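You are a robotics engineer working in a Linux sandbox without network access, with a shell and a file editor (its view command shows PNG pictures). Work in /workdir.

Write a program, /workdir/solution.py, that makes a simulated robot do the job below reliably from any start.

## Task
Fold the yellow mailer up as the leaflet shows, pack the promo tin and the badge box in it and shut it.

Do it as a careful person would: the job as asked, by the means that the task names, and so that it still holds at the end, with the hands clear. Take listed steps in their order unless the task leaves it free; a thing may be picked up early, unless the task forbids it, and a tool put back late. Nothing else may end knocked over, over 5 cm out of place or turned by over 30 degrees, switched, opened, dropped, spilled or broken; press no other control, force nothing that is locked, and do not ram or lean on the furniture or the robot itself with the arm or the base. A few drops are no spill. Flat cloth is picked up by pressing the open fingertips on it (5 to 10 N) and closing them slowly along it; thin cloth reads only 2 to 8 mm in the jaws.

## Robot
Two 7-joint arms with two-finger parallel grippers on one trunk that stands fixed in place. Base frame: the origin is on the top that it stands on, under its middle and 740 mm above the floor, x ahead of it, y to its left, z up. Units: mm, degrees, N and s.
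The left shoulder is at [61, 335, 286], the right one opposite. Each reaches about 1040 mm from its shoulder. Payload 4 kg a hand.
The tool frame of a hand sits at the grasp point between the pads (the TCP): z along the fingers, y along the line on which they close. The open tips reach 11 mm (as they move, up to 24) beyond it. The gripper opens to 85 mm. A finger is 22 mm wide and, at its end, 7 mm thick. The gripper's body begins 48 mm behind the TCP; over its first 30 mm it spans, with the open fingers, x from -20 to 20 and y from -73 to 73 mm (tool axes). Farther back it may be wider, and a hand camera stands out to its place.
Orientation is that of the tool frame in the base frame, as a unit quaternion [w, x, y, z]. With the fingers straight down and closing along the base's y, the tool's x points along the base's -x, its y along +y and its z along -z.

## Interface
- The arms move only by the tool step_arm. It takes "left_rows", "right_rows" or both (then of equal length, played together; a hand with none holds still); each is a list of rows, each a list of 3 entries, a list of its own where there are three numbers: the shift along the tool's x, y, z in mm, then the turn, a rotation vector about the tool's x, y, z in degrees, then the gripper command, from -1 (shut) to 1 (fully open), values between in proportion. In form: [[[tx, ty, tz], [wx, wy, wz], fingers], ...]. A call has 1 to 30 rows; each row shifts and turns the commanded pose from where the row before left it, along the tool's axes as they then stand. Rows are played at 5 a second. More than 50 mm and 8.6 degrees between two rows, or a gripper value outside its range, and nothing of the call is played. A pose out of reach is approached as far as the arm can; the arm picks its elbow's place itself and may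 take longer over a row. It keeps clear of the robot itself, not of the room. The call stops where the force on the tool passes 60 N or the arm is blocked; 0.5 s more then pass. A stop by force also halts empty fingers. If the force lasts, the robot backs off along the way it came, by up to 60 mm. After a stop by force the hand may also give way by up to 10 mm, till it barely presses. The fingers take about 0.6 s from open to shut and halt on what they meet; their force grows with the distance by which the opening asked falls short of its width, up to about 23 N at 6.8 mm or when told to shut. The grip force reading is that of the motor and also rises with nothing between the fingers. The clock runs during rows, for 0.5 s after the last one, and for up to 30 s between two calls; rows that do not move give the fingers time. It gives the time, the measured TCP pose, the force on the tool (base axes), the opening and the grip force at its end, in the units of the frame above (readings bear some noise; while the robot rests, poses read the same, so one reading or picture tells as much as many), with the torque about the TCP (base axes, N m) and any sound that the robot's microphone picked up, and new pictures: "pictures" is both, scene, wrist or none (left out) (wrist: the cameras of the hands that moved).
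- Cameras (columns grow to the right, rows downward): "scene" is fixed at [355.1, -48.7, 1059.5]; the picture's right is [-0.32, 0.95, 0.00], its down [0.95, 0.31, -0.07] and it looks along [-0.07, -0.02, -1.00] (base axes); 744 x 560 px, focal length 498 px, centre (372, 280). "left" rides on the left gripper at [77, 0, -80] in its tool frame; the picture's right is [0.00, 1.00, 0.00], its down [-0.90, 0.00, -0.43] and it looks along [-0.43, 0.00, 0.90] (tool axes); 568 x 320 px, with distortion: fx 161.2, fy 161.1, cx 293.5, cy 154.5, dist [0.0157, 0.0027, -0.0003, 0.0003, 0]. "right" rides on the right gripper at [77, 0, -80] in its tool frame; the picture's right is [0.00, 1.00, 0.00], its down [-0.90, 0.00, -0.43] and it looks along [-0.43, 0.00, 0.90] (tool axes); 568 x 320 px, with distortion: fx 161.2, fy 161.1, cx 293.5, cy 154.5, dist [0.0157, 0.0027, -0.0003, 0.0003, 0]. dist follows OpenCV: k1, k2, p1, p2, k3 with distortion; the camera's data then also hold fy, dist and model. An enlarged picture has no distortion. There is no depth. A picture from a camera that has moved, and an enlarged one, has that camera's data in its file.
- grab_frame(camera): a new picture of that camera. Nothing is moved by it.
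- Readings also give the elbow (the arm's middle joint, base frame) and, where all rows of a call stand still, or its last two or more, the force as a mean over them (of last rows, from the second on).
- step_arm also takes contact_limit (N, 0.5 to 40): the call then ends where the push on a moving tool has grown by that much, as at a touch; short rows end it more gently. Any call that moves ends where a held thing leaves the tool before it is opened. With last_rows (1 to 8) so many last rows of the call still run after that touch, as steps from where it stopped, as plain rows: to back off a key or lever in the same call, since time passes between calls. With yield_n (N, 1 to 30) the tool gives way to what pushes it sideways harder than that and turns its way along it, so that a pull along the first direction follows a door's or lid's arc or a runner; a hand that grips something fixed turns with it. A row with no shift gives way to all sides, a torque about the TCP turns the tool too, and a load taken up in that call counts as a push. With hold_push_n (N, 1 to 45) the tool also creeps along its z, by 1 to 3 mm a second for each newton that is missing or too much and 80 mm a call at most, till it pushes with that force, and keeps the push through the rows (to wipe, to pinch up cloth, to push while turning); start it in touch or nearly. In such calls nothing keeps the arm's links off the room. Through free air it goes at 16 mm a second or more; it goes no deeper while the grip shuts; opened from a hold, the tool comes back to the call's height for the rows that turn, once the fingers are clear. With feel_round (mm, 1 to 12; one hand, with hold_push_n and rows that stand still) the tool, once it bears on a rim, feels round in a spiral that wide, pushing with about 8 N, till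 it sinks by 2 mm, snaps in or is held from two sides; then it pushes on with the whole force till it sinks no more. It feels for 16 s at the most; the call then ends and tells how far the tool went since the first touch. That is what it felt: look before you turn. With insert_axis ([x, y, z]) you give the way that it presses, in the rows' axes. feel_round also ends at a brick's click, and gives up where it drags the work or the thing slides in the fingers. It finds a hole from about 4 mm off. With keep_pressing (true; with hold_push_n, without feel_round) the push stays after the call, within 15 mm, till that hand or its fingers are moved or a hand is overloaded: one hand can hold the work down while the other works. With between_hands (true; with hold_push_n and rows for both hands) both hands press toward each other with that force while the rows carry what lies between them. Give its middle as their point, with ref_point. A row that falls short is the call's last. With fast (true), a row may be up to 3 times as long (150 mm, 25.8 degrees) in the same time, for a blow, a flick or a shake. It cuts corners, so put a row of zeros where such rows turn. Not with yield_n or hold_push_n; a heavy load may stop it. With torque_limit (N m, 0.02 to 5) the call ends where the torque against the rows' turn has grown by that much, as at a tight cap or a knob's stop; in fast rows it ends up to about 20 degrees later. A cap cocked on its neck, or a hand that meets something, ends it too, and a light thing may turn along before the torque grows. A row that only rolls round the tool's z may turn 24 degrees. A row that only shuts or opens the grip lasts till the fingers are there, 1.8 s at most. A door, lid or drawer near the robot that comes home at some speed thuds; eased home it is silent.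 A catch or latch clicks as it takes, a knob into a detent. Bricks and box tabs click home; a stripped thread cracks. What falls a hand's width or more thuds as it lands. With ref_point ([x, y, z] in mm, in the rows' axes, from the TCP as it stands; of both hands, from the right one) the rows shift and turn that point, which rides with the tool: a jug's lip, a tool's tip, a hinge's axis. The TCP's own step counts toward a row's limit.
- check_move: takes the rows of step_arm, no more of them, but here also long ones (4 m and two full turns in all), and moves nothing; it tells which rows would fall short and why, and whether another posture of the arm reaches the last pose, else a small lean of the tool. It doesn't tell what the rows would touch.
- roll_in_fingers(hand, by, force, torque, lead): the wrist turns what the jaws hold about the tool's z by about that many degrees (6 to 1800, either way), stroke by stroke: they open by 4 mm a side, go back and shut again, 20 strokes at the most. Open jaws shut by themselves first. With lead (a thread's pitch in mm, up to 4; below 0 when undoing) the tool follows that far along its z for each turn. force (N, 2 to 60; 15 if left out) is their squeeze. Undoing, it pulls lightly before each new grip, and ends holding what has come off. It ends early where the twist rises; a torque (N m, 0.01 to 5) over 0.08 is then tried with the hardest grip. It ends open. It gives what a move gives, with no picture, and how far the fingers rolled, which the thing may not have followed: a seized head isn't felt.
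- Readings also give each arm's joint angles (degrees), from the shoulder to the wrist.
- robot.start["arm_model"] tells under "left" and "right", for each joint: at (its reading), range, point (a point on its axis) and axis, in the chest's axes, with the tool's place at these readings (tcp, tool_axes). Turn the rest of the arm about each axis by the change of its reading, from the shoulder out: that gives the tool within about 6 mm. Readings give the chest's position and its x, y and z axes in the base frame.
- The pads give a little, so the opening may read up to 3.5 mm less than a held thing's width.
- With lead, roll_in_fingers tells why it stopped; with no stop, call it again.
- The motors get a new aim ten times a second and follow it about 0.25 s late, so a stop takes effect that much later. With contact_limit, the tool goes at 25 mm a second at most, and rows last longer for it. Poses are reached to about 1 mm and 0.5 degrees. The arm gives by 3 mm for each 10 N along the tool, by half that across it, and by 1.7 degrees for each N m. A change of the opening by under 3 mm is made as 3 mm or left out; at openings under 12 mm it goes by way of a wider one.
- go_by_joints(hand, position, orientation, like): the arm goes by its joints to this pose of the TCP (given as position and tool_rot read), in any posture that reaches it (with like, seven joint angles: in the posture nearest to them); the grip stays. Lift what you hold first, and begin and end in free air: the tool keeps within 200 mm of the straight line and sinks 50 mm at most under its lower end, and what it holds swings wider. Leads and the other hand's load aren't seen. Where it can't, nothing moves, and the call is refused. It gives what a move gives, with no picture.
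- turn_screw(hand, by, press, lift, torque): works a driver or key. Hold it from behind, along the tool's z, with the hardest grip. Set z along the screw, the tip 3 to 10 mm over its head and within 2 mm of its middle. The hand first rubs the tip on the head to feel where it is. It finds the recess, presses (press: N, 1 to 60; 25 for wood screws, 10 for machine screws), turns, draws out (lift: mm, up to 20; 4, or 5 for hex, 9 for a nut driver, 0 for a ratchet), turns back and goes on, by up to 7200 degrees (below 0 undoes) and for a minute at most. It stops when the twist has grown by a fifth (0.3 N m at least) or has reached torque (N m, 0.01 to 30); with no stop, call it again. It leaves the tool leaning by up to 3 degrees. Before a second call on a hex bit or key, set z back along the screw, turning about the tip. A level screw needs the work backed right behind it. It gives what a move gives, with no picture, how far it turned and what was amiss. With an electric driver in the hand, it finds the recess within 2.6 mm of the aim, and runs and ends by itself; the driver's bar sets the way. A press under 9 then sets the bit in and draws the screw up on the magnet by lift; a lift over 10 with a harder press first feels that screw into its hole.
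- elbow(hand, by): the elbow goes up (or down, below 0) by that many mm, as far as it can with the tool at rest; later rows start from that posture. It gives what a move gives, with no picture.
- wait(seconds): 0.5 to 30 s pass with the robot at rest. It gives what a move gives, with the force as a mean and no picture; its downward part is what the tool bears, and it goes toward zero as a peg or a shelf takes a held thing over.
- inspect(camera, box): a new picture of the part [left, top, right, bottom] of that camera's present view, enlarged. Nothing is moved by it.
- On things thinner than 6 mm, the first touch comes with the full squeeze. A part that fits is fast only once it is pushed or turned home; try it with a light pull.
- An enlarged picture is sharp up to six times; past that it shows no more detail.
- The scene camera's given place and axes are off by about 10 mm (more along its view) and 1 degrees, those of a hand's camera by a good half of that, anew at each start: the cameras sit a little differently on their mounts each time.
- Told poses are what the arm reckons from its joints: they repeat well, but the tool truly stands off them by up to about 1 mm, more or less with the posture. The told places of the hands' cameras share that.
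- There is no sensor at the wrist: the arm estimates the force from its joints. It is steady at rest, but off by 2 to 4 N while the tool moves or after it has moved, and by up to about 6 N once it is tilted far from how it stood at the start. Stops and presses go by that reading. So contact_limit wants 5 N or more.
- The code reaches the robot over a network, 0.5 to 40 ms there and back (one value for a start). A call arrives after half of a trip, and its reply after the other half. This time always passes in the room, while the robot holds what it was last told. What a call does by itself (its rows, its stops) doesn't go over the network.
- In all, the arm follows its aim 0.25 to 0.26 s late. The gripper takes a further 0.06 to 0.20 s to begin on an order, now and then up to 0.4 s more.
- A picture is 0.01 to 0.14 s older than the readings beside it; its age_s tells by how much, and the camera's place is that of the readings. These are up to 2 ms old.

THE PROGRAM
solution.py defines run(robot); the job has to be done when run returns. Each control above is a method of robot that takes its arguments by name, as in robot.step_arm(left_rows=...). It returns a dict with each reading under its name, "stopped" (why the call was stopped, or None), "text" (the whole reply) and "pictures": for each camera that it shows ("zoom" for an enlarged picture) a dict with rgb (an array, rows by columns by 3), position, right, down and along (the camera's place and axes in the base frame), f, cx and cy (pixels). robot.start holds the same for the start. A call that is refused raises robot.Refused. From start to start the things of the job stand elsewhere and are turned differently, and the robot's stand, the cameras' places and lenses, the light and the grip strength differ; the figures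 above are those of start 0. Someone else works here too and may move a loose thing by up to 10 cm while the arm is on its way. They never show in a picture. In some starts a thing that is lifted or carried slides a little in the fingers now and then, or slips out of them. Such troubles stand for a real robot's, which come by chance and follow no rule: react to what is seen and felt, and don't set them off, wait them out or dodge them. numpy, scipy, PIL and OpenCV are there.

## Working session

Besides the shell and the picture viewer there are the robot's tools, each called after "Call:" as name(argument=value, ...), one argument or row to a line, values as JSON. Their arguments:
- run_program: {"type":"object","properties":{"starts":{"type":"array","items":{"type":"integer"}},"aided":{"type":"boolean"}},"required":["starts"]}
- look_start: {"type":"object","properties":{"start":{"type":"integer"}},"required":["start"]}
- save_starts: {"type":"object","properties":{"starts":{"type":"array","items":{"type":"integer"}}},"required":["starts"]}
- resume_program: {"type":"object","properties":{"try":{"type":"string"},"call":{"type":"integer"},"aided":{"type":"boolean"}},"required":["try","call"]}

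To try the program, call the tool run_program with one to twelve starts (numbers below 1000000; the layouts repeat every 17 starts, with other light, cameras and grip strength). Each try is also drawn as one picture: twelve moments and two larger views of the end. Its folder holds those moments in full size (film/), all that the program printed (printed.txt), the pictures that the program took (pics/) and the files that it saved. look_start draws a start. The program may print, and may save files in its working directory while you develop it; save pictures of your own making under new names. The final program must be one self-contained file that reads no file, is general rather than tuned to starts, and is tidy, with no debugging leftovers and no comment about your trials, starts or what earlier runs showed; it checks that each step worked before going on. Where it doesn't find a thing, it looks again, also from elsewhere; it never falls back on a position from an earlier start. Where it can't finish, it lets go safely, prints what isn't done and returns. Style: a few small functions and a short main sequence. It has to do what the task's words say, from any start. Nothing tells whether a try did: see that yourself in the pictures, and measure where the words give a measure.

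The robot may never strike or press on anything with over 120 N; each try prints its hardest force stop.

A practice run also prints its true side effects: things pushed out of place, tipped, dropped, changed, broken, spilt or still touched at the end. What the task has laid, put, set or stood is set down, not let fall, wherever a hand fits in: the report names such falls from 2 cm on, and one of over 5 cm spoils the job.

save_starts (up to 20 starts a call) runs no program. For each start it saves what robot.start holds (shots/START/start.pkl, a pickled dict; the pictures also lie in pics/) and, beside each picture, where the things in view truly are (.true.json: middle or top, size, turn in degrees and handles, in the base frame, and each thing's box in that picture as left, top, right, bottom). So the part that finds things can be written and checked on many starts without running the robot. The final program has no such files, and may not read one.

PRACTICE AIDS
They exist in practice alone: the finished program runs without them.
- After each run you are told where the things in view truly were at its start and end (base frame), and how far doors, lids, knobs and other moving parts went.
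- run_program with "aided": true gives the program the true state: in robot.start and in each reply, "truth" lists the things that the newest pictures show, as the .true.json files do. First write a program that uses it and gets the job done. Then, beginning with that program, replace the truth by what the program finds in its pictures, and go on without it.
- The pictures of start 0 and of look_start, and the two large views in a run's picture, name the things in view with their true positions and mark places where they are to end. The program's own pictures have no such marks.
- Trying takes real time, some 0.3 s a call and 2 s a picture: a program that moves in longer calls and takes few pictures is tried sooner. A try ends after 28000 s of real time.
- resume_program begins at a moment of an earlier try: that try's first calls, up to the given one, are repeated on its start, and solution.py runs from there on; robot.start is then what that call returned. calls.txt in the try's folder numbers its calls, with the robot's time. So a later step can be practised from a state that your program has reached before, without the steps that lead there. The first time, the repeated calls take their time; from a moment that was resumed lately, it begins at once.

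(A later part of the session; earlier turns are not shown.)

Call:
run_program(
  starts=[106,107,108,109,110,111],
)

```text
start 106: the program ran to its end; ended at 775 s after 357 calls; force stops 1, the hardest at 60 N; side effects: none; picture: runs/069_start106/film.png
truly, at the start (base frame, mm): yellow mailer middle [285.0, -117.0, 2.0], turned 117.0 degrees; promo tin middle [145.0, 207.0, 10.0], turned -63.0 degrees; yellow mailer inside top [281.0, -119.0, 3.0], turned 117.0 degrees; badge box middle [228.0, -387.0, 10.0], turned -40.0 degrees; yellow mailer right front ear middle [311.0, 27.0, 2.0], turned to -0.0 degrees (shut 90.0, open 0.0); yellow mailer front wall middle [365.0, -76.0, 2.0], turned to 0.0 degrees (shut 90.0, open 0.0); yellow mailer right outer wall middle [228.0, -6.0, 2.0], turned to -0.0 degrees (shut 90.0, open 0.0); yellow mailer right wall top middle [212.0, 25.0, 2.0], turned to 0.0 degrees (shut 90.0, open 0.0); yellow mailer left front ear middle [417.0, -180.0, 2.0], turned to -0.0 degrees (shut 90.0, open 0.0); yellow mailer right inner wall middle [197.0, 56.0, 2.0], turned to 0.0 degrees (shut 90.0, open 0.0); yellow mailer right back ear middle [153.0, -54.0, 2.0], turned to 0.0 degrees (shut 90.0, open 0.0); yellow mailer left outer wall middle [342.0, -229.0, 2.0], turned to -0.0 degrees (shut 90.0, open 0.0); yellow mailer back wall middle [204.0, -159.0, 2.0], turned to -0.0 degrees (shut 90.0, open 0.0); yellow mailer left inner wall middle [373.0, -290.0, 2.0], turned to 0.0 degrees (shut 90.0, open 0.0); yellow mailer left wall top middle [358.0, -260.0, 2.0], turned to 0.0 degrees (shut 90.0, open 0.0); yellow mailer left back ear middle [258.0, -261.0, 2.0], turned to 0.0 degrees (shut 90.0,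 open 0.0)
truly, at the end (base frame, mm): yellow mailer middle [337.0, -17.0, 2.0], turned -89.0 degrees; promo tin middle [340.0, 28.0, 13.0], turned 91.0 degrees; yellow mailer inside top [341.0, -17.0, 3.0], turned -89.0 degrees; badge box middle [340.0, -61.0, 13.0], turned 91.0 degrees; yellow mailer left wall top middle [335.0, 73.0, 64.0], turned to 92.5 degrees (shut 90.0, open 0.0); yellow mailer right wall top middle [339.0, -107.0, 64.0], turned to 92.9 degrees (shut 90.0, open 0.0); yellow mailer left outer wall middle [335.0, 77.0, 33.0], turned to 89.6 degrees (shut 90.0, open 0.0); yellow mailer right outer wall middle [339.0, -110.0, 33.0], turned to 89.6 degrees (shut 90.0, open 0.0); yellow mailer left lid wing middle [336.0, 65.0, 39.0], turned to 91.5 degrees (shut 90.0, open 0.0); yellow mailer right lid wing middle [339.0, -98.0, 39.0], turned to 91.4 degrees (shut 90.0, open 0.0); yellow mailer right back ear middle [371.0, -106.0, 31.0], turned to 89.5 degrees (shut 90.0, open 0.0); yellow mailer left inner wall middle [335.0, 70.0, 33.0], turned to 86.8 degrees (shut 90.0, open 0.0); yellow mailer right inner wall middle [339.0, -103.0, 33.0], turned to 86.5 degrees (shut 90.0, open 0.0); yellow mailer lid middle [337.0, -17.0, 62.0], turned to 91.1 degrees (shut 90.0, open 0.0); yellow mailer back wall middle [395.0, -16.0, 33.0], turned to 91.1 degrees (shut 90.0, open 0.0); green patch lead middle [293.0, 390.0, 3.0]
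truly, parts that move: yellow mailer right front ear turns from 90 (shut) to 0 (open) degrees: -0 at the start, -0 to 170.4 on the way, 89.5 at the end; yellow mailer front wall turns from 90 (shut) to 0 (open) degrees: 0 at the start, 0 to 112.5 on the way, 89.3 at the end; yellow mailer right outer wall turns from 90 (shut) to 0 (open) degrees: -0 at the start, -0.1 to 103.2 on the way, 89.6 at the end; yellow mailer right wall top turns from 90 (shut) to 0 (open) degrees: 0 at the start, -0.3 to 94.2 on the way, 92.9 at the end; yellow mailer left front ear turns from 90 (shut) to 0 (open) degrees: -0 at the start, -0 to 172 on the way, 89.5 at the end; yellow mailer right inner wall turns from 90 (shut) to 0 (open) degrees: 0 at the start, 0 to 101.9 on the way, 86.5 at the end; yellow mailer right back ear turns from 90 (shut) to 0 (open) degrees: 0 at the start, 0 to 162.5 on the way, 89.5 at the end; yellow mailer left outer wall turns from 90 (shut) to 0 (open) degrees: -0 at the start, -0.1 to 104.6 on the way, 89.6 at the end
The mailer is folded, packed and shut.

start 107: the program ran to its end; ended at 784 s after 360 calls; force stops 0; side effects: none; picture: runs/069_start107/film.png
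truly, at the start (base frame, mm): yellow mailer middle [248.0, -22.0, 2.0], turned 120.0 degrees; promo tin middle [170.0, 276.0, 10.0], turned 146.0 degrees; yellow mailer inside top [244.0, -24.0, 3.0], turned 120.0 degrees; badge box middle [253.0, -335.0, 10.0], turned -91.0 degrees; yellow mailer left inner wall middle [346.0, -189.0, 2.0], turned to 0.0 degrees (shut 90.0, open 0.0); yellow mailer front wall middle [326.0, 24.0, 2.0], turned to 0.0 degrees (shut 90.0, open 0.0); yellow mailer left wall top middle [328.0, -160.0, 2.0], turned to 0.0 degrees (shut 90.0, open 0.0); yellow mailer right front ear middle [266.0, 124.0, 2.0], turned to -0.0 degrees (shut 90.0, open 0.0); yellow mailer left front ear middle [383.0, -77.0, 2.0], turned to -0.0 degrees (shut 90.0, open 0.0); yellow mailer left outer wall middle [311.0, -129.0, 2.0], turned to -0.0 degrees (shut 90.0, open 0.0); yellow mailer right outer wall middle [185.0, 86.0, 2.0], turned to -0.0 degrees (shut 90.0, open 0.0); yellow mailer right wall top middle [167.0, 116.0, 2.0], turned to 0.0 degrees (shut 90.0, open 0.0); yellow mailer left back ear middle [229.0, -167.0, 2.0], turned to 0.0 degrees (shut 90.0, open 0.0); yellow mailer right inner wall middle [150.0, 146.0, 2.0], turned to 0.0 degrees (shut 90.0, open 0.0); yellow mailer back wall middle [169.0, -67.0, 2.0], turned to -0.0 degrees (shut 90.0, open 0.0); yellow mailer right back ear middle [112.0, 34.0, 2.0], turned to 0.0 degrees (shut 90.0, open 0.0)
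truly, at the end (base frame, mm): yellow mailer middle [330.0, 10.0, 2.0], turned -89.0 degrees; promo tin middle [333.0, 54.0, 13.0], turned -89.0 degrees; yellow mailer inside top [334.0, 10.0, 3.0], turned -89.0 degrees; badge box middle [332.0, -34.0, 13.0], turned 91.0 degrees; yellow mailer left wall top middle [329.0, 100.0, 64.0], turned to 92.3 degrees (shut 90.0, open 0.0); yellow mailer right wall top middle [331.0, -81.0, 64.0], turned to 93.0 degrees (shut 90.0, open 0.0); yellow mailer left outer wall middle [329.0, 103.0, 33.0], turned to 89.6 degrees (shut 90.0, open 0.0); yellow mailer right outer wall middle [331.0, -84.0, 33.0], turned to 89.6 degrees (shut 90.0, open 0.0); yellow mailer left lid wing middle [329.0, 91.0, 39.0], turned to 91.9 degrees (shut 90.0, open 0.0); yellow mailer right lid wing middle [332.0, -72.0, 39.0], turned to 91.5 degrees (shut 90.0, open 0.0); yellow mailer left inner wall middle [329.0, 96.0, 33.0], turned to 87.1 degrees (shut 90.0, open 0.0); yellow mailer right back ear middle [364.0, -80.0, 31.0], turned to 89.5 degrees (shut 90.0, open 0.0); yellow mailer right inner wall middle [331.0, -77.0, 33.0], turned to 86.3 degrees (shut 90.0, open 0.0); yellow mailer lid middle [330.0, 10.0, 62.0], turned to 91.2 degrees (shut 90.0, open 0.0); green patch lead middle [293.0, 390.0, 3.0]; yellow mailer back wall middle [388.0, 10.0, 33.0], turned to 91.0 degrees (shut 90.0, open 0.0)
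truly, parts that move: yellow mailer left inner wall turns from 90 (shut) to 0 (open) degrees: 0 at the start, 0 to 109 on the way, 87.1 at the end; yellow mailer front wall turns from 90 (shut) to 0 (open) degrees: 0 at the start, 0 to 114 on the way, 89.3 at the end; yellow mailer left wall top turns from 90 (shut) to 0 (open) degrees: 0 at the start, 0 to 94 on the way, 92.3 at the end; yellow mailer right front ear turns from 90 (shut) to 0 (open) degrees: -0 at the start, -0 to 172 on the way, 89.5 at the end; yellow mailer left front ear turns from 90 (shut) to 0 (open) degrees: -0 at the start, -0 to 172 on the way, 89.5 at the end; yellow mailer left outer wall turns from 90 (shut) to 0 (open) degrees: -0 at the start, -0.1 to 104.2 on the way, 89.6 at the end; yellow mailer right outer wall turns from 90 (shut) to 0 (open) degrees: -0 at the start, -0.1 to 104.5 on the way, 89.6 at the end; yellow mailer right wall top turns from 90 (shut) to 0 (open) degrees: 0 at the start, 0 to 94.3 on the way, 93 at the end
The mailer is folded, packed and shut.

start 108: the program ran to its end; ended at 730 s after 326 calls; force stops 0; side effects: none; picture: runs/069_start108/film.png
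truly, at the start (base frame, mm): yellow mailer middle [228.0, -3.0, 2.0], turned 60.0 degrees; promo tin middle [242.0, 349.0, 10.0], turned 56.0 degrees; yellow mailer inside top [224.0, -1.0, 3.0], turned 60.0 degrees; badge box middle [252.0, -270.0, 10.0], turned -103.0 degrees; yellow mailer right inner wall middle [324.0, 166.0, 2.0], turned to 0.0 degrees (shut 90.0, open 0.0); yellow mailer right front ear middle [363.0, 54.0, 2.0], turned to -0.0 degrees (shut 90.0, open 0.0); yellow mailer right wall top middle [307.0, 136.0, 2.0], turned to 0.0 degrees (shut 90.0, open 0.0); yellow mailer front wall middle [306.0, -47.0, 2.0], turned to 0.0 degrees (shut 90.0, open 0.0); yellow mailer left front ear middle [248.0, -148.0, 2.0], turned to -0.0 degrees (shut 90.0, open 0.0); yellow mailer right outer wall middle [290.0, 106.0, 2.0], turned to -0.0 degrees (shut 90.0, open 0.0); yellow mailer right back ear middle [208.0, 142.0, 2.0], turned to 0.0 degrees (shut 90.0, open 0.0); yellow mailer left outer wall middle [166.0, -111.0, 2.0], turned to -0.0 degrees (shut 90.0, open 0.0); yellow mailer left wall top middle [149.0, -142.0, 2.0], turned to 0.0 degrees (shut 90.0, open 0.0); yellow mailer left inner wall middle [132.0, -171.0, 2.0], turned to 0.0 degrees (shut 90.0, open 0.0); green patch lead middle [243.0, 440.0, 3.0]; yellow mailer back wall middle [149.0, 42.0, 2.0], turned to -0.0 degrees (shut 90.0, open 0.0)
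truly, at the end (base frame, mm): yellow mailer middle [286.0, 41.0, 2.0], turned -89.0 degrees; promo tin middle [283.0, 82.0, 13.0], turned -89.0 degrees; yellow mailer inside top [290.0, 41.0, 3.0], turned -89.0 degrees; badge box middle [289.0, -2.0, 13.0], turned 92.0 degrees; yellow mailer left wall top middle [284.0, 131.0, 64.0], turned to 91.8 degrees (shut 90.0, open 0.0); yellow mailer right wall top middle [288.0, -50.0, 64.0], turned to 92.9 degrees (shut 90.0, open 0.0); yellow mailer left outer wall middle [284.0, 134.0, 33.0], turned to 89.6 degrees (shut 90.0, open 0.0); yellow mailer left lid wing middle [285.0, 122.0, 39.0], turned to 91.5 degrees (shut 90.0, open 0.0); yellow mailer right outer wall middle [288.0, -53.0, 33.0], turned to 89.6 degrees (shut 90.0, open 0.0); yellow mailer left inner wall middle [284.0, 127.0, 33.0], turned to 87.5 degrees (shut 90.0, open 0.0); yellow mailer right lid wing middle [289.0, -41.0, 39.0], turned to 91.4 degrees (shut 90.0, open 0.0); yellow mailer right back ear middle [320.0, -49.0, 31.0], turned to 89.5 degrees (shut 90.0, open 0.0); yellow mailer right inner wall middle [288.0, -46.0, 33.0], turned to 86.5 degrees (shut 90.0, open 0.0); yellow mailer lid middle [286.0, 41.0, 62.0], turned to 91.2 degrees (shut 90.0, open 0.0); yellow mailer back wall middle [344.0, 42.0, 33.0], turned to 91.0 degrees (shut 90.0, open 0.0); green patch lead middle [243.0, 440.0, 3.0]
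truly, parts that move: yellow mailer right inner wall turns from 90 (shut) to 0 (open) degrees: 0 at the start, 0 to 100.5 on the way, 86.5 at the end; yellow mailer right front ear turns from 90 (shut) to 0 (open) degrees: -0 at the start, -0 to 171.6 on the way, 89.5 at the end; yellow mailer right wall top turns from 90 (shut) to 0 (open) degrees: 0 at the start, 0 to 94.1 on the way, 92.9 at the end; yellow mailer front wall turns from 90 (shut) to 0 (open) degrees: 0 at the start, 0 to 114 on the way, 89.3 at the end; yellow mailer left front ear turns from 90 (shut) to 0 (open) degrees: -0 at the start, -2.5 to 172 on the way, 89.5 at the end; yellow mailer right outer wall turns from 90 (shut) to 0 (open) degrees: -0 at the start, -0.1 to 104.5 on the way, 89.6 at the end; yellow mailer right back ear turns from 90 (shut) to 0 (open) degrees: 0 at the start, 0 to 161.5 on the way, 89.5 at the end; yellow mailer left outer wall turns from 90 (shut) to 0 (open) degrees: -0 at the start, -0.1 to 102.3 on the way, 89.6 at the end
The mailer is folded, packed and shut.

start 109: the program ran to its end; ended at 730 s after 327 calls; force stops 0; side effects: none; picture: runs/069_start109/film.png
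truly, at the start (base frame, mm): yellow mailer middle [266.0, -89.0, 2.0], turned 76.0 degrees; promo tin middle [197.0, 239.0, 10.0], turned -144.0 degrees; yellow mailer inside top [262.0, -88.0, 3.0], turned 76.0 degrees; badge box middle [243.0, -353.0, 10.0], turned -19.0 degrees; yellow mailer left front ear middle [324.0, -223.0, 2.0], turned to -0.0 degrees (shut 90.0, open 0.0); yellow mailer right front ear middle [381.0, 2.0, 2.0], turned to -0.0 degrees (shut 90.0, open 0.0); yellow mailer left wall top middle [226.0, -244.0, 2.0], turned to 0.0 degrees (shut 90.0, open 0.0); yellow mailer left inner wall middle [218.0, -277.0, 2.0], turned to 0.0 degrees (shut 90.0, open 0.0); yellow mailer left outer wall middle [235.0, -210.0, 2.0], turned to -0.0 degrees (shut 90.0, open 0.0); yellow mailer front wall middle [353.0, -111.0, 2.0], turned to 0.0 degrees (shut 90.0, open 0.0); yellow mailer right inner wall middle [313.0, 99.0, 2.0], turned to 0.0 degrees (shut 90.0, open 0.0); yellow mailer right wall top middle [305.0, 66.0, 2.0], turned to 0.0 degrees (shut 90.0, open 0.0); yellow mailer right outer wall middle [296.0, 32.0, 2.0], turned to -0.0 degrees (shut 90.0, open 0.0); yellow mailer left back ear middle [151.0, -179.0, 2.0], turned to 0.0 degrees (shut 90.0, open 0.0); yellow mailer back wall middle [178.0, -67.0, 2.0], turned to -0.0 degrees (shut 90.0, open 0.0)
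truly, at the end (base frame, mm): yellow mailer middle [334.0, -15.0, 2.0], turned -87.0 degrees; promo tin middle [335.0, 31.0, 13.0], turned 92.0 degrees; yellow mailer inside top [338.0, -14.0, 3.0], turned -87.0 degrees; badge box middle [336.0, -57.0, 13.0], turned 92.0 degrees; yellow mailer right wall top middle [337.0, -105.0, 64.0], turned to 93.3 degrees (shut 90.0, open 0.0); yellow mailer left wall top middle [330.0, 76.0, 64.0], turned to 91.8 degrees (shut 90.0, open 0.0); yellow mailer right outer wall middle [338.0, -108.0, 33.0], turned to 89.6 degrees (shut 90.0, open 0.0); yellow mailer left outer wall middle [329.0, 79.0, 33.0], turned to 89.6 degrees (shut 90.0, open 0.0); yellow mailer right lid wing middle [338.0, -96.0, 39.0], turned to 91.3 degrees (shut 90.0, open 0.0); yellow mailer right back ear middle [370.0, -103.0, 31.0], turned to 89.5 degrees (shut 90.0, open 0.0); yellow mailer left lid wing middle [331.0, 67.0, 39.0], turned to 91.3 degrees (shut 90.0, open 0.0); yellow mailer right inner wall middle [337.0, -101.0, 33.0], turned to 86.0 degrees (shut 90.0, open 0.0); yellow mailer left inner wall middle [330.0, 72.0, 33.0], turned to 87.6 degrees (shut 90.0, open 0.0); yellow mailer lid middle [334.0, -15.0, 62.0], turned to 91.2 degrees (shut 90.0, open 0.0); green patch lead middle [293.0, 390.0, 3.0]; yellow mailer back wall middle [392.0, -12.0, 33.0], turned to 91.0 degrees (shut 90.0, open 0.0)
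truly, parts that move: yellow mailer left front ear turns from 90 (shut) to 0 (open) degrees: -0 at the start, -0 to 172 on the way, 89.5 at the end; yellow mailer right front ear turns from 90 (shut) to 0 (open) degrees: -0 at the start, -0 to 172 on the way, 89.5 at the end; yellow mailer left wall top turns from 90 (shut) to 0 (open) degrees: 0 at the start, 0 to 93.9 on the way, 91.8 at the end; yellow mailer left inner wall turns from 90 (shut) to 0 (open) degrees: 0 at the start, 0 to 108 on the way, 87.6 at the end; yellow mailer left outer wall turns from 90 (shut) to 0 (open) degrees: -0 at the start, -0.1 to 102.1 on the way, 89.6 at the end; yellow mailer front wall turns from 90 (shut) to 0 (open) degrees: 0 at the start, 0 to 119.5 on the way, 89.3 at the end; yellow mailer right inner wall turns from 90 (shut) to 0 (open) degrees: 0 at the start, 0 to 100.2 on the way, 86 at the end; yellow mailer right wall top turns from 90 (shut) to 0 (open) degrees: 0 at the start, 0 to 94.3 on the way, 93.3 at the end
The mailer is folded, packed and shut.

start 110: the program ran to its end; ended at 754 s after 333 calls; force stops 0; side effects: none; picture: runs/069_start110/film.png
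truly, at the start (base frame, mm): yellow mailer middle [293.0, -102.0, 2.0], turned 115.0 degrees; promo tin middle [41.0, 164.0, 10.0], turned 179.0 degrees; yellow mailer inside top [289.0, -103.0, 3.0], turned 115.0 degrees; badge box middle [287.0, -382.0, 10.0], turned 43.0 degrees; yellow mailer right front ear middle [324.0, 41.0, 2.0], turned to -0.0 degrees (shut 90.0, open 0.0); yellow mailer front wall middle [375.0, -63.0, 2.0], turned to 0.0 degrees (shut 90.0, open 0.0); yellow mailer right outer wall middle [240.0, 12.0, 2.0], turned to -0.0 degrees (shut 90.0, open 0.0); yellow mailer right wall top middle [225.0, 43.0, 2.0], turned to 0.0 degrees (shut 90.0, open 0.0); yellow mailer left front ear middle [423.0, -169.0, 2.0], turned to -0.0 degrees (shut 90.0, open 0.0); yellow mailer right inner wall middle [210.0, 74.0, 2.0], turned to 0.0 degrees (shut 90.0, open 0.0); yellow mailer right back ear middle [163.0, -34.0, 2.0], turned to 0.0 degrees (shut 90.0, open 0.0); yellow mailer back wall middle [211.0, -140.0, 2.0], turned to -0.0 degrees (shut 90.0, open 0.0); yellow mailer left outer wall middle [346.0, -215.0, 2.0], turned to -0.0 degrees (shut 90.0, open 0.0); yellow mailer left wall top middle [361.0, -246.0, 2.0], turned to 0.0 degrees (shut 90.0, open 0.0); yellow mailer left back ear middle [261.0, -245.0, 2.0], turned to 0.0 degrees (shut 90.0, open 0.0); yellow mailer left inner wall middle [375.0, -277.0, 2.0], turned to 0.0 degrees (shut 90.0, open 0.0)
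truly, at the end (base frame, mm): yellow mailer middle [335.0, -7.0, 2.0], turned -88.0 degrees; promo tin middle [333.0, 38.0, 13.0], turned 91.0 degrees; yellow mailer inside top [339.0, -7.0, 3.0], turned -88.0 degrees; badge box middle [337.0, -50.0, 13.0], turned -87.0 degrees; yellow mailer right wall top middle [338.0, -97.0, 64.0], turned to 92.5 degrees (shut 90.0, open 0.0); yellow mailer left wall top middle [331.0, 83.0, 64.0], turned to 93.1 degrees (shut 90.0, open 0.0); yellow mailer right outer wall middle [338.0, -100.0, 33.0], turned to 89.6 degrees (shut 90.0, open 0.0); yellow mailer left outer wall middle [331.0, 87.0, 33.0], turned to 89.6 degrees (shut 90.0, open 0.0); yellow mailer right lid wing middle [338.0, -88.0, 39.0], turned to 91.1 degrees (shut 90.0, open 0.0); yellow mailer right back ear middle [370.0, -96.0, 31.0], turned to 89.5 degrees (shut 90.0, open 0.0); yellow mailer left lid wing middle [332.0, 74.0, 39.0], turned to 91.8 degrees (shut 90.0, open 0.0); yellow mailer right inner wall middle [338.0, -93.0, 33.0], turned to 86.9 degrees (shut 90.0, open 0.0); yellow mailer left inner wall middle [331.0, 79.0, 33.0], turned to 86.3 degrees (shut 90.0, open 0.0); yellow mailer lid middle [335.0, -7.0, 62.0], turned to 91.1 degrees (shut 90.0, open 0.0); green patch lead middle [293.0, 390.0, 3.0]; yellow mailer back wall middle [393.0, -5.0, 33.0], turned to 91.1 degrees (shut 90.0, open 0.0)
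truly, parts that move: yellow mailer right front ear turns from 90 (shut) to 0 (open) degrees: -0 at the start, -0 to 170.2 on the way, 89.5 at the end; yellow mailer front wall turns from 90 (shut) to 0 (open) degrees: 0 at the start, 0 to 112.5 on the way, 89.2 at the end; yellow mailer right outer wall turns from 90 (shut) to 0 (open) degrees: -0 at the start, -0 to 104.6 on the way, 89.6 at the end; yellow mailer right wall top turns from 90 (shut) to 0 (open) degrees: 0 at the start, 0 to 94.2 on the way, 92.5 at the end; yellow mailer left front ear turns from 90 (shut) to 0 (open) degrees: -0 at the start, -0 to 171 on the way, 89.5 at the end; yellow mailer right inner wall turns from 90 (shut) to 0 (open) degrees: 0 at the start, 0 to 110.3 on the way, 86.9 at the end; yellow mailer right back ear turns from 90 (shut) to 0 (open) degrees: 0 at the start, 0 to 163 on the way, 89.5 at the end; yellow mailer back wall turns from 90 (shut) to 0 (open) degrees: -0 at the start, -0.3 to 107 on the way, 91.1 at the end
The mailer is folded, packed and shut.

start 111: the program ran to its end; ended at 809 s after 376 calls; force stops 0; side effects: none; picture: runs/069_start111/film.png
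truly, at the start (base frame, mm): yellow mailer middle [297.0, -85.0, 2.0], turned 108.0 degrees; promo tin middle [273.0, 237.0, 10.0], turned 92.0 degrees; yellow mailer inside top [293.0, -86.0, 3.0], turned 108.0 degrees; badge box middle [195.0, -328.0, 10.0], turned -4.0 degrees; yellow mailer right front ear middle [347.0, 53.0, 2.0], turned to -0.0 degrees (shut 90.0, open 0.0); yellow mailer front wall middle [383.0, -58.0, 2.0], turned to 0.0 degrees (shut 90.0, open 0.0); yellow mailer left inner wall middle [356.0, -270.0, 2.0], turned to 0.0 degrees (shut 90.0, open 0.0); yellow mailer left wall top middle [345.0, -238.0, 2.0], turned to 0.0 degrees (shut 90.0, open 0.0); yellow mailer right outer wall middle [260.0, 34.0, 2.0], turned to -0.0 degrees (shut 90.0, open 0.0); yellow mailer right wall top middle [249.0, 67.0, 2.0], turned to 0.0 degrees (shut 90.0, open 0.0); yellow mailer right inner wall middle [239.0, 100.0, 2.0], turned to 0.0 degrees (shut 90.0, open 0.0); yellow mailer left outer wall middle [335.0, -204.0, 2.0], turned to -0.0 degrees (shut 90.0, open 0.0); yellow mailer left front ear middle [417.0, -169.0, 2.0], turned to -0.0 degrees (shut 90.0, open 0.0); yellow mailer left back ear middle [247.0, -223.0, 2.0], turned to 0.0 degrees (shut 90.0, open 0.0); yellow mailer right back ear middle [177.0, -1.0, 2.0], turned to 0.0 degrees (shut 90.0, open 0.0)
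truly, at the end (base frame, mm): yellow mailer middle [328.0, -81.0, 2.0], turned -89.0 degrees; promo tin middle [327.0, -38.0, 13.0], turned 92.0 degrees; yellow mailer inside top [332.0, -81.0, 3.0], turned -89.0 degrees; badge box middle [331.0, -125.0, 13.0], turned 91.0 degrees; yellow mailer left wall top middle [326.0, 9.0, 64.0], turned to 92.6 degrees (shut 90.0, open 0.0); yellow mailer right wall top middle [330.0, -171.0, 64.0], turned to 92.7 degrees (shut 90.0, open 0.0); yellow mailer left outer wall middle [326.0, 13.0, 33.0], turned to 89.6 degrees (shut 90.0, open 0.0); yellow mailer right outer wall middle [330.0, -174.0, 33.0], turned to 89.6 degrees (shut 90.0, open 0.0); yellow mailer left lid wing middle [327.0, 1.0, 39.0], turned to 91.0 degrees (shut 90.0, open 0.0); yellow mailer right lid wing middle [331.0, -162.0, 39.0], turned to 91.2 degrees (shut 90.0, open 0.0); yellow mailer left inner wall middle [326.0, 6.0, 33.0], turned to 86.8 degrees (shut 90.0, open 0.0); yellow mailer right back ear middle [363.0, -170.0, 31.0], turned to 89.5 degrees (shut 90.0, open 0.0); yellow mailer right inner wall middle [330.0, -167.0, 33.0], turned to 86.7 degrees (shut 90.0, open 0.0); yellow mailer lid middle [329.0, -81.0, 62.0], turned to 91.2 degrees (shut 90.0, open 0.0); yellow mailer back wall middle [386.0, -79.0, 33.0], turned to 91.0 degrees (shut 90.0, open 0.0); yellow mailer tuck flap middle [272.0, -82.0, 32.0], turned to 88.4 degrees (shut 90.0, open 0.0)
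truly, parts that move: yellow mailer right front ear turns from 90 (shut) to 0 (open) degrees: -0 at the start, -0 to 170.7 on the way, 89.5 at the end; yellow mailer front wall turns from 90 (shut) to 0 (open) degrees: 0 at the start, 0 to 113.6 on the way, 89.3 at the end; yellow mailer left inner wall turns from 90 (shut) to 0 (open) degrees: 0 at the start, 0 to 109.1 on the way, 86.8 at the end; yellow mailer left wall top turns from 90 (shut) to 0 (open) degrees: 0 at the start, 0 to 94 on the way, 92.6 at the end; yellow mailer right outer wall turns from 90 (shut) to 0 (open) degrees: -0 at the start, -0.1 to 102.5 on the way, 89.6 at the end; yellow mailer right wall top turns from 90 (shut) to 0 (open) degrees: 0 at the start, 0 to 94.1 on the way, 92.7 at the end; yellow mailer right inner wall turns from 90 (shut) to 0 (open) degrees: 0 at the start, 0 to 109.7 on the way, 86.7 at the end; yellow mailer left outer wall turns from 90 (shut) to 0 (open) degrees: -0 at the start, -0.1 to 103.3 on the way, 89.6 at the end
The mailer is folded, packed and shut.
```

```bash
cd /workdir && ls runs/069_start106 && head -c 1500 runs/069_start106/calls.txt && echo && grep -n -iE "stop|force|left the tool|slip|thud" runs/069_start106/calls.txt | cut -c1-250 | head -40; for s in 100 101 102 103 104 105; do wc -l runs/068_start$s/calls.txt; cat runs/068_start$s/printed.txt; done
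```

```text
calls.txt
film
film.png
pics
printed.txt
solution.py
1 8.0 s go_by_joints
2 15.7 s go_by_joints
3 19.4 s step_arm
4 19.4 s grab_frame
5 22.9 s step_arm
6 22.9 s grab_frame
7 26.8 s step_arm
8 26.8 s grab_frame
9 30.9 s step_arm
10 34.6 s step_arm
11 34.6 s grab_frame
12 38.1 s step_arm
13 38.1 s grab_frame
14 42.0 s step_arm
15 42.0 s grab_frame
16 46.0 s step_arm
17 65.9 s step_arm
18 67.6 s step_arm
19 69.0 s step_arm
20 69.8 s step_arm
21 70.8 s step_arm
22 71.7 s step_arm
23 72.6 s step_arm
24 72.6 s grab_frame
25 76.7 s step_arm
26 77.6 s step_arm
27 78.5 s step_arm
28 79.4 s step_arm
29 80.3 s step_arm
30 81.2 s step_arm
31 82.4 s step_arm
32 83.3 s step_arm
33 84.2 s step_arm
34 85.3 s step_arm
35 86.6 s step_arm
36 88.7 s step_arm
37 92.2 s step_arm
38 94.5 s step_arm
39 100.8 s step_arm
40 101.7 s step_arm
41 101.8 s grab_frame
42 108.4 s step_arm
43 110.1 s step_arm
44 111.4 s step_arm
45 112.3 s step_arm
46 113.2 s step_arm
47 114.1 s step_arm
48 114.1 s grab_frame
49 118.3 s step_arm
50 119.2 s step_arm
51 120.1 s step_arm
52 121.0 s step_arm
53 121.9 s step_arm
54 123.0 s step_arm
55 123.9 s step_arm
56 124.8 s step_arm
57 125.7 s step_arm
58 126.6 s step_arm
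59 129.6 s step_arm
60 131.3 s step_arm
61 137.0 s step_arm
62 138.9 s step_arm
63 139.6 s step_arm
64 143.3 s step_arm
65 143.3 s grab_frame
66 145.8 s step_arm
67 152.1 s step_arm
68 157.8 s step_arm
69 157.8 s grab_frame
70 161.8 s step_arm
71 163.7 s step_arm
72 165.5 s step_arm
73 172.0 s step_arm
74 174.9 s step_arm
75 177.4 s step_arm
76 179.7 s step_ar
319 runs/068_start100/calls.txt
The mailer is folded, packed and shut.
333 runs/068_start101/calls.txt
The mailer is folded, packed and shut.
335 runs/068_start102/calls.txt
The mailer is folded, packed and shut.
336 runs/068_start103/calls.txt
The mailer is folded, packed and shut.
329 runs/068_start104/calls.txt
The mailer is folded, packed and shut.
330 runs/068_start105/calls.txt
The mailer is folded, packed and shut.
```

```bash
cd /workdir && cat src/d_job.py
```

```text
# ---------------------------------------------------------------- the job

def insist(bot, act, check, tries=5):
    """Act till the check is passed; after trouble both hands draw back first."""
    reason = 'it did not take'
    for bot.retries in range(tries):
        try:
            act()
        except Trouble as trouble:
            reason = trouble
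            let_go(bot)
        if check():
            return
    raise Trouble(reason)


def fold(hand, spot, motion, creases, least):
    """Work a motion while the other hand holds at `spot`, till the first of the creases stays at `least` degrees."""
    def act():
        expected.update({crease: hand.bot.mailer.shape[crease] for crease in creases})
        hold(hand.bot.other(hand), spot)
        motion(hand)
        park(hand)
        expected.update(creases)

    def check():
        look(hand, expected)
        return hand.bot.mailer.shape[next(iter(creases))] >= least
    expected = {}
    insist(hand.bot, act, check)


def survey(bot):
    """Find the things and the table's edge, and learn from the blank how the cameras truly sit."""
    views = []
    for hand in bot.hands:
        hand.home()
    for z in (240, 310):
        for hand in bot.hands:
            views += overview(hand, z)
            park(hand)
        if find_anywhere(bot.mailer, views) > 0.15 and fit(bot.mailer, views, [hand.mount for hand in bot.hands]) > 0.6:
            break
        for hand in bot.hands:
            hand.mount[:] = 0
    else:
        raise Trouble('the mailer is nowhere to be seen')
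    bot.first_sight = [(view, copy.deepcopy(bot.mailer)) for view in views]
    bot.table_end = table_edge(views[1::3])
    for hand, item in zip(bot.hands, bot.items):
        if find_anywhere(item, views) < 0.4:
            look_round(hand, item)


def fold_front_and_back(bot):
    """Fold the front wall, turn the blank by it till the lid hangs over the table's edge, and fold the back wall."""
    mailer, sense = bot.mailer, 1 if bot.mailer.pose[2] > 0 else -1
    other, hand = bot.hands[::sense]
    x_end = min(325, bot.table_end - 88)

    def turn_blank():
        release(other)
        other.go(other.at(330, 330 * other.sign, 250, -150 * other.sign, on=BASE))
        look(hand)
        drag(hand, plan_turn(mailer.pose, sense, x_end, bot.items))
        face_robot(True)
        for each in (hand, other):
            park(each)

    def face_robot(turned):
        for each in bot.hands:
            each.side = -each.sign if turned else each.sign

    def is_turned():
        look(hand)
        face_robot(abs(off_heading(mailer.pose[2], 180)) < 12 and abs(mailer.pose[0] - x_end) < 30)
        return hand.side != hand.sign
    fold(hand, 'blank', fold_front_wall, {'front wall': 55}, 38)
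    insist(bot, turn_blank, is_turned)
    fit(mailer, [each.view() for each in bot.hands], [each.mount for each in bot.hands], bot.first_sight)
    fold(bot.hands[1], 'front corner', fold_back_wall, {'back wall': 47}, 32)


def fold_ears(bot):
    for hand, spot in zip(bot.hands[::-1], ('front corner', 'between ears')):
        for end, ear in ((-1, 'back ear'), (1, 'front ear')):
            fold(hand, spot, lambda hand: fold_ear(hand, end), {(ear, hand.side): 85}, 60)


def raise_sides(bot):
    for hand, spot in zip(bot.hands, ('between ears', 'floor')):
        fold(hand, spot, raise_side, {('outer wall', hand.side): 48, ('inner wall', hand.side): 20}, 28)


def lock_side(hand, first):
    """Roll one side wall in. For the first, the other hand keeps the front and back walls upright."""
    bot, other = hand.bot, hand.bot.other(hand)
    outer, top, inner, *ears = [(panel, hand.side) for panel in
                                ('outer wall', 'wall top', 'inner wall', 'front ear', 'back ear')]
    walls = [outer, top, inner] + ['front wall', 'back wall'] * first

    def act():
        hold(other, 'floor' if first else 'wall top')
        if bot.mailer.shape[outer] < 32:
            raise_side(hand)
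        if first:
            brace_walls(hand, other)
            look(hand, {'back wall': 88, 'front wall': 88, 'lid': -1})
            if min(bot.mailer.shape['back wall'], bot.mailer.shape['front wall']) < 75:
                raise Trouble('the front and back walls do not stand up')
        clicks = bot.clicks + 2
        crease_top(hand)
        roll_side(hand)
        seat_tabs(hand, clicks)
        other.spot = None
        park(other)
        release(hand)

    def check():
        look(hand, dict.fromkeys(walls, 90))
        return min(bot.mailer.shape[outer], bot.mailer.shape[inner]) > 72
    insist(bot, act, check)
    bot.mailer.fix(walls + ears)


def lock_sides(bot):
    lock_side(bot.hands[1], True)
    lock_side(bot.hands[0], False)


def lies_in_tray(item, mailer, views):
    axes, origin = frame(mailer.pose)
    item.shape, item.loose = dict(height=3.0, pitch=0.0), set()
    guess = search(item, views, *(mailer.pose[:2, None] + np.arange(-70, 71, 5)), range(0, 180, 10))
    return any(best_fit(item, [view], [guess]) > 0.45
               and (abs((item.faces()[0] - origin) @ axes)[:, :2] < [61, 88]).all() for view in views)


def pack(bot, item):
    mailer, place = bot.mailer, frame(bot.mailer.pose)[1]

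    def act():
        hand = bot.hands[int(item.pose[1] < mailer.pose[1])]
        lean = pick(hand, item)
        for _ in range(3):
            if lean > STEEPEST:
                turn_outward(hand, lean)
                lean = pick(hand, item)
        carry(hand, lean)
        look(bot.other(hand))
        if lean > STEEPEST or not hand.load:
            raise Trouble(f'the {item.name} cannot be brought to the tray')
        put_in(hand, lean, grasp_offset(hand, lean))
        park(hand)

    def is_packed():
        hand = bot.hands[int(item.pose[1] < mailer.pose[1])]
        look(hand)
        hand.go(hand.at(20, 30, 130))
        views = [each.view() for each in bot.hands]
        park(hand)
        return lies_in_tray(copy.deepcopy(item), mailer, [*views, hand.view()])

    def aside():
        return bot.hands[0].local(place)[1]
    insist(bot, act, is_packed, tries=12)
    if abs(aside()) > 40:
        insist(bot, lambda: slide_tray(bot.hands[0], aside()), lambda: abs(aside()) < 40)


def fold_flaps(bot):
    left, right = bot.hands
    fold(right, 'between items', fold_tuck, {'tuck flap': 57}, 35)
    for hand in (right, left):
        fold(hand, 'between items', fold_wing, {('wing', hand.side): 92}, 70)


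def shut(bot):
    left, right = bot.hands

    def act():
        hold(left, 'rim')
        lower_lid(right)
        park(right)
        release(left)

    def is_shut():
        right.go(right.at(60, 220, 70, 180, (0, 30)))
        look(right, {'lid': 90, 'tuck flap': 89})
        park(right)
        return bot.mailer.shape['lid'] > 82 and bot.mailer.shape['tuck flap'] > 70
    insist(bot, act, is_shut)


def run(robot):
    bot = Bot(robot)
    tin, box = bot.items
    steps = [('find the things', survey),
             ('fold the front and back walls', fold_front_and_back),
             ('fold the ears', fold_ears),
             ('raise the side walls', raise_sides),
             ('roll the side walls in', lock_sides),
             ('pack the promo tin', lambda bot: pack(bot, tin)),
             ('pack the badge box', lambda bot: pack(bot, box)),
             ('fold the tuck flap and the wings', fold_flaps),
             ('shut the lid', shut)]
    for done, (_, step) in enumerate(steps):
        try:
            step(bot)
        except Trouble as trouble:
            let_go(bot)
            print(f'Stopped: {trouble}. Not done: ' + '; '.join(name for name, _ in steps[done:]) + '.')
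            return
    print('The mailer is folded, packed and shut.')
```

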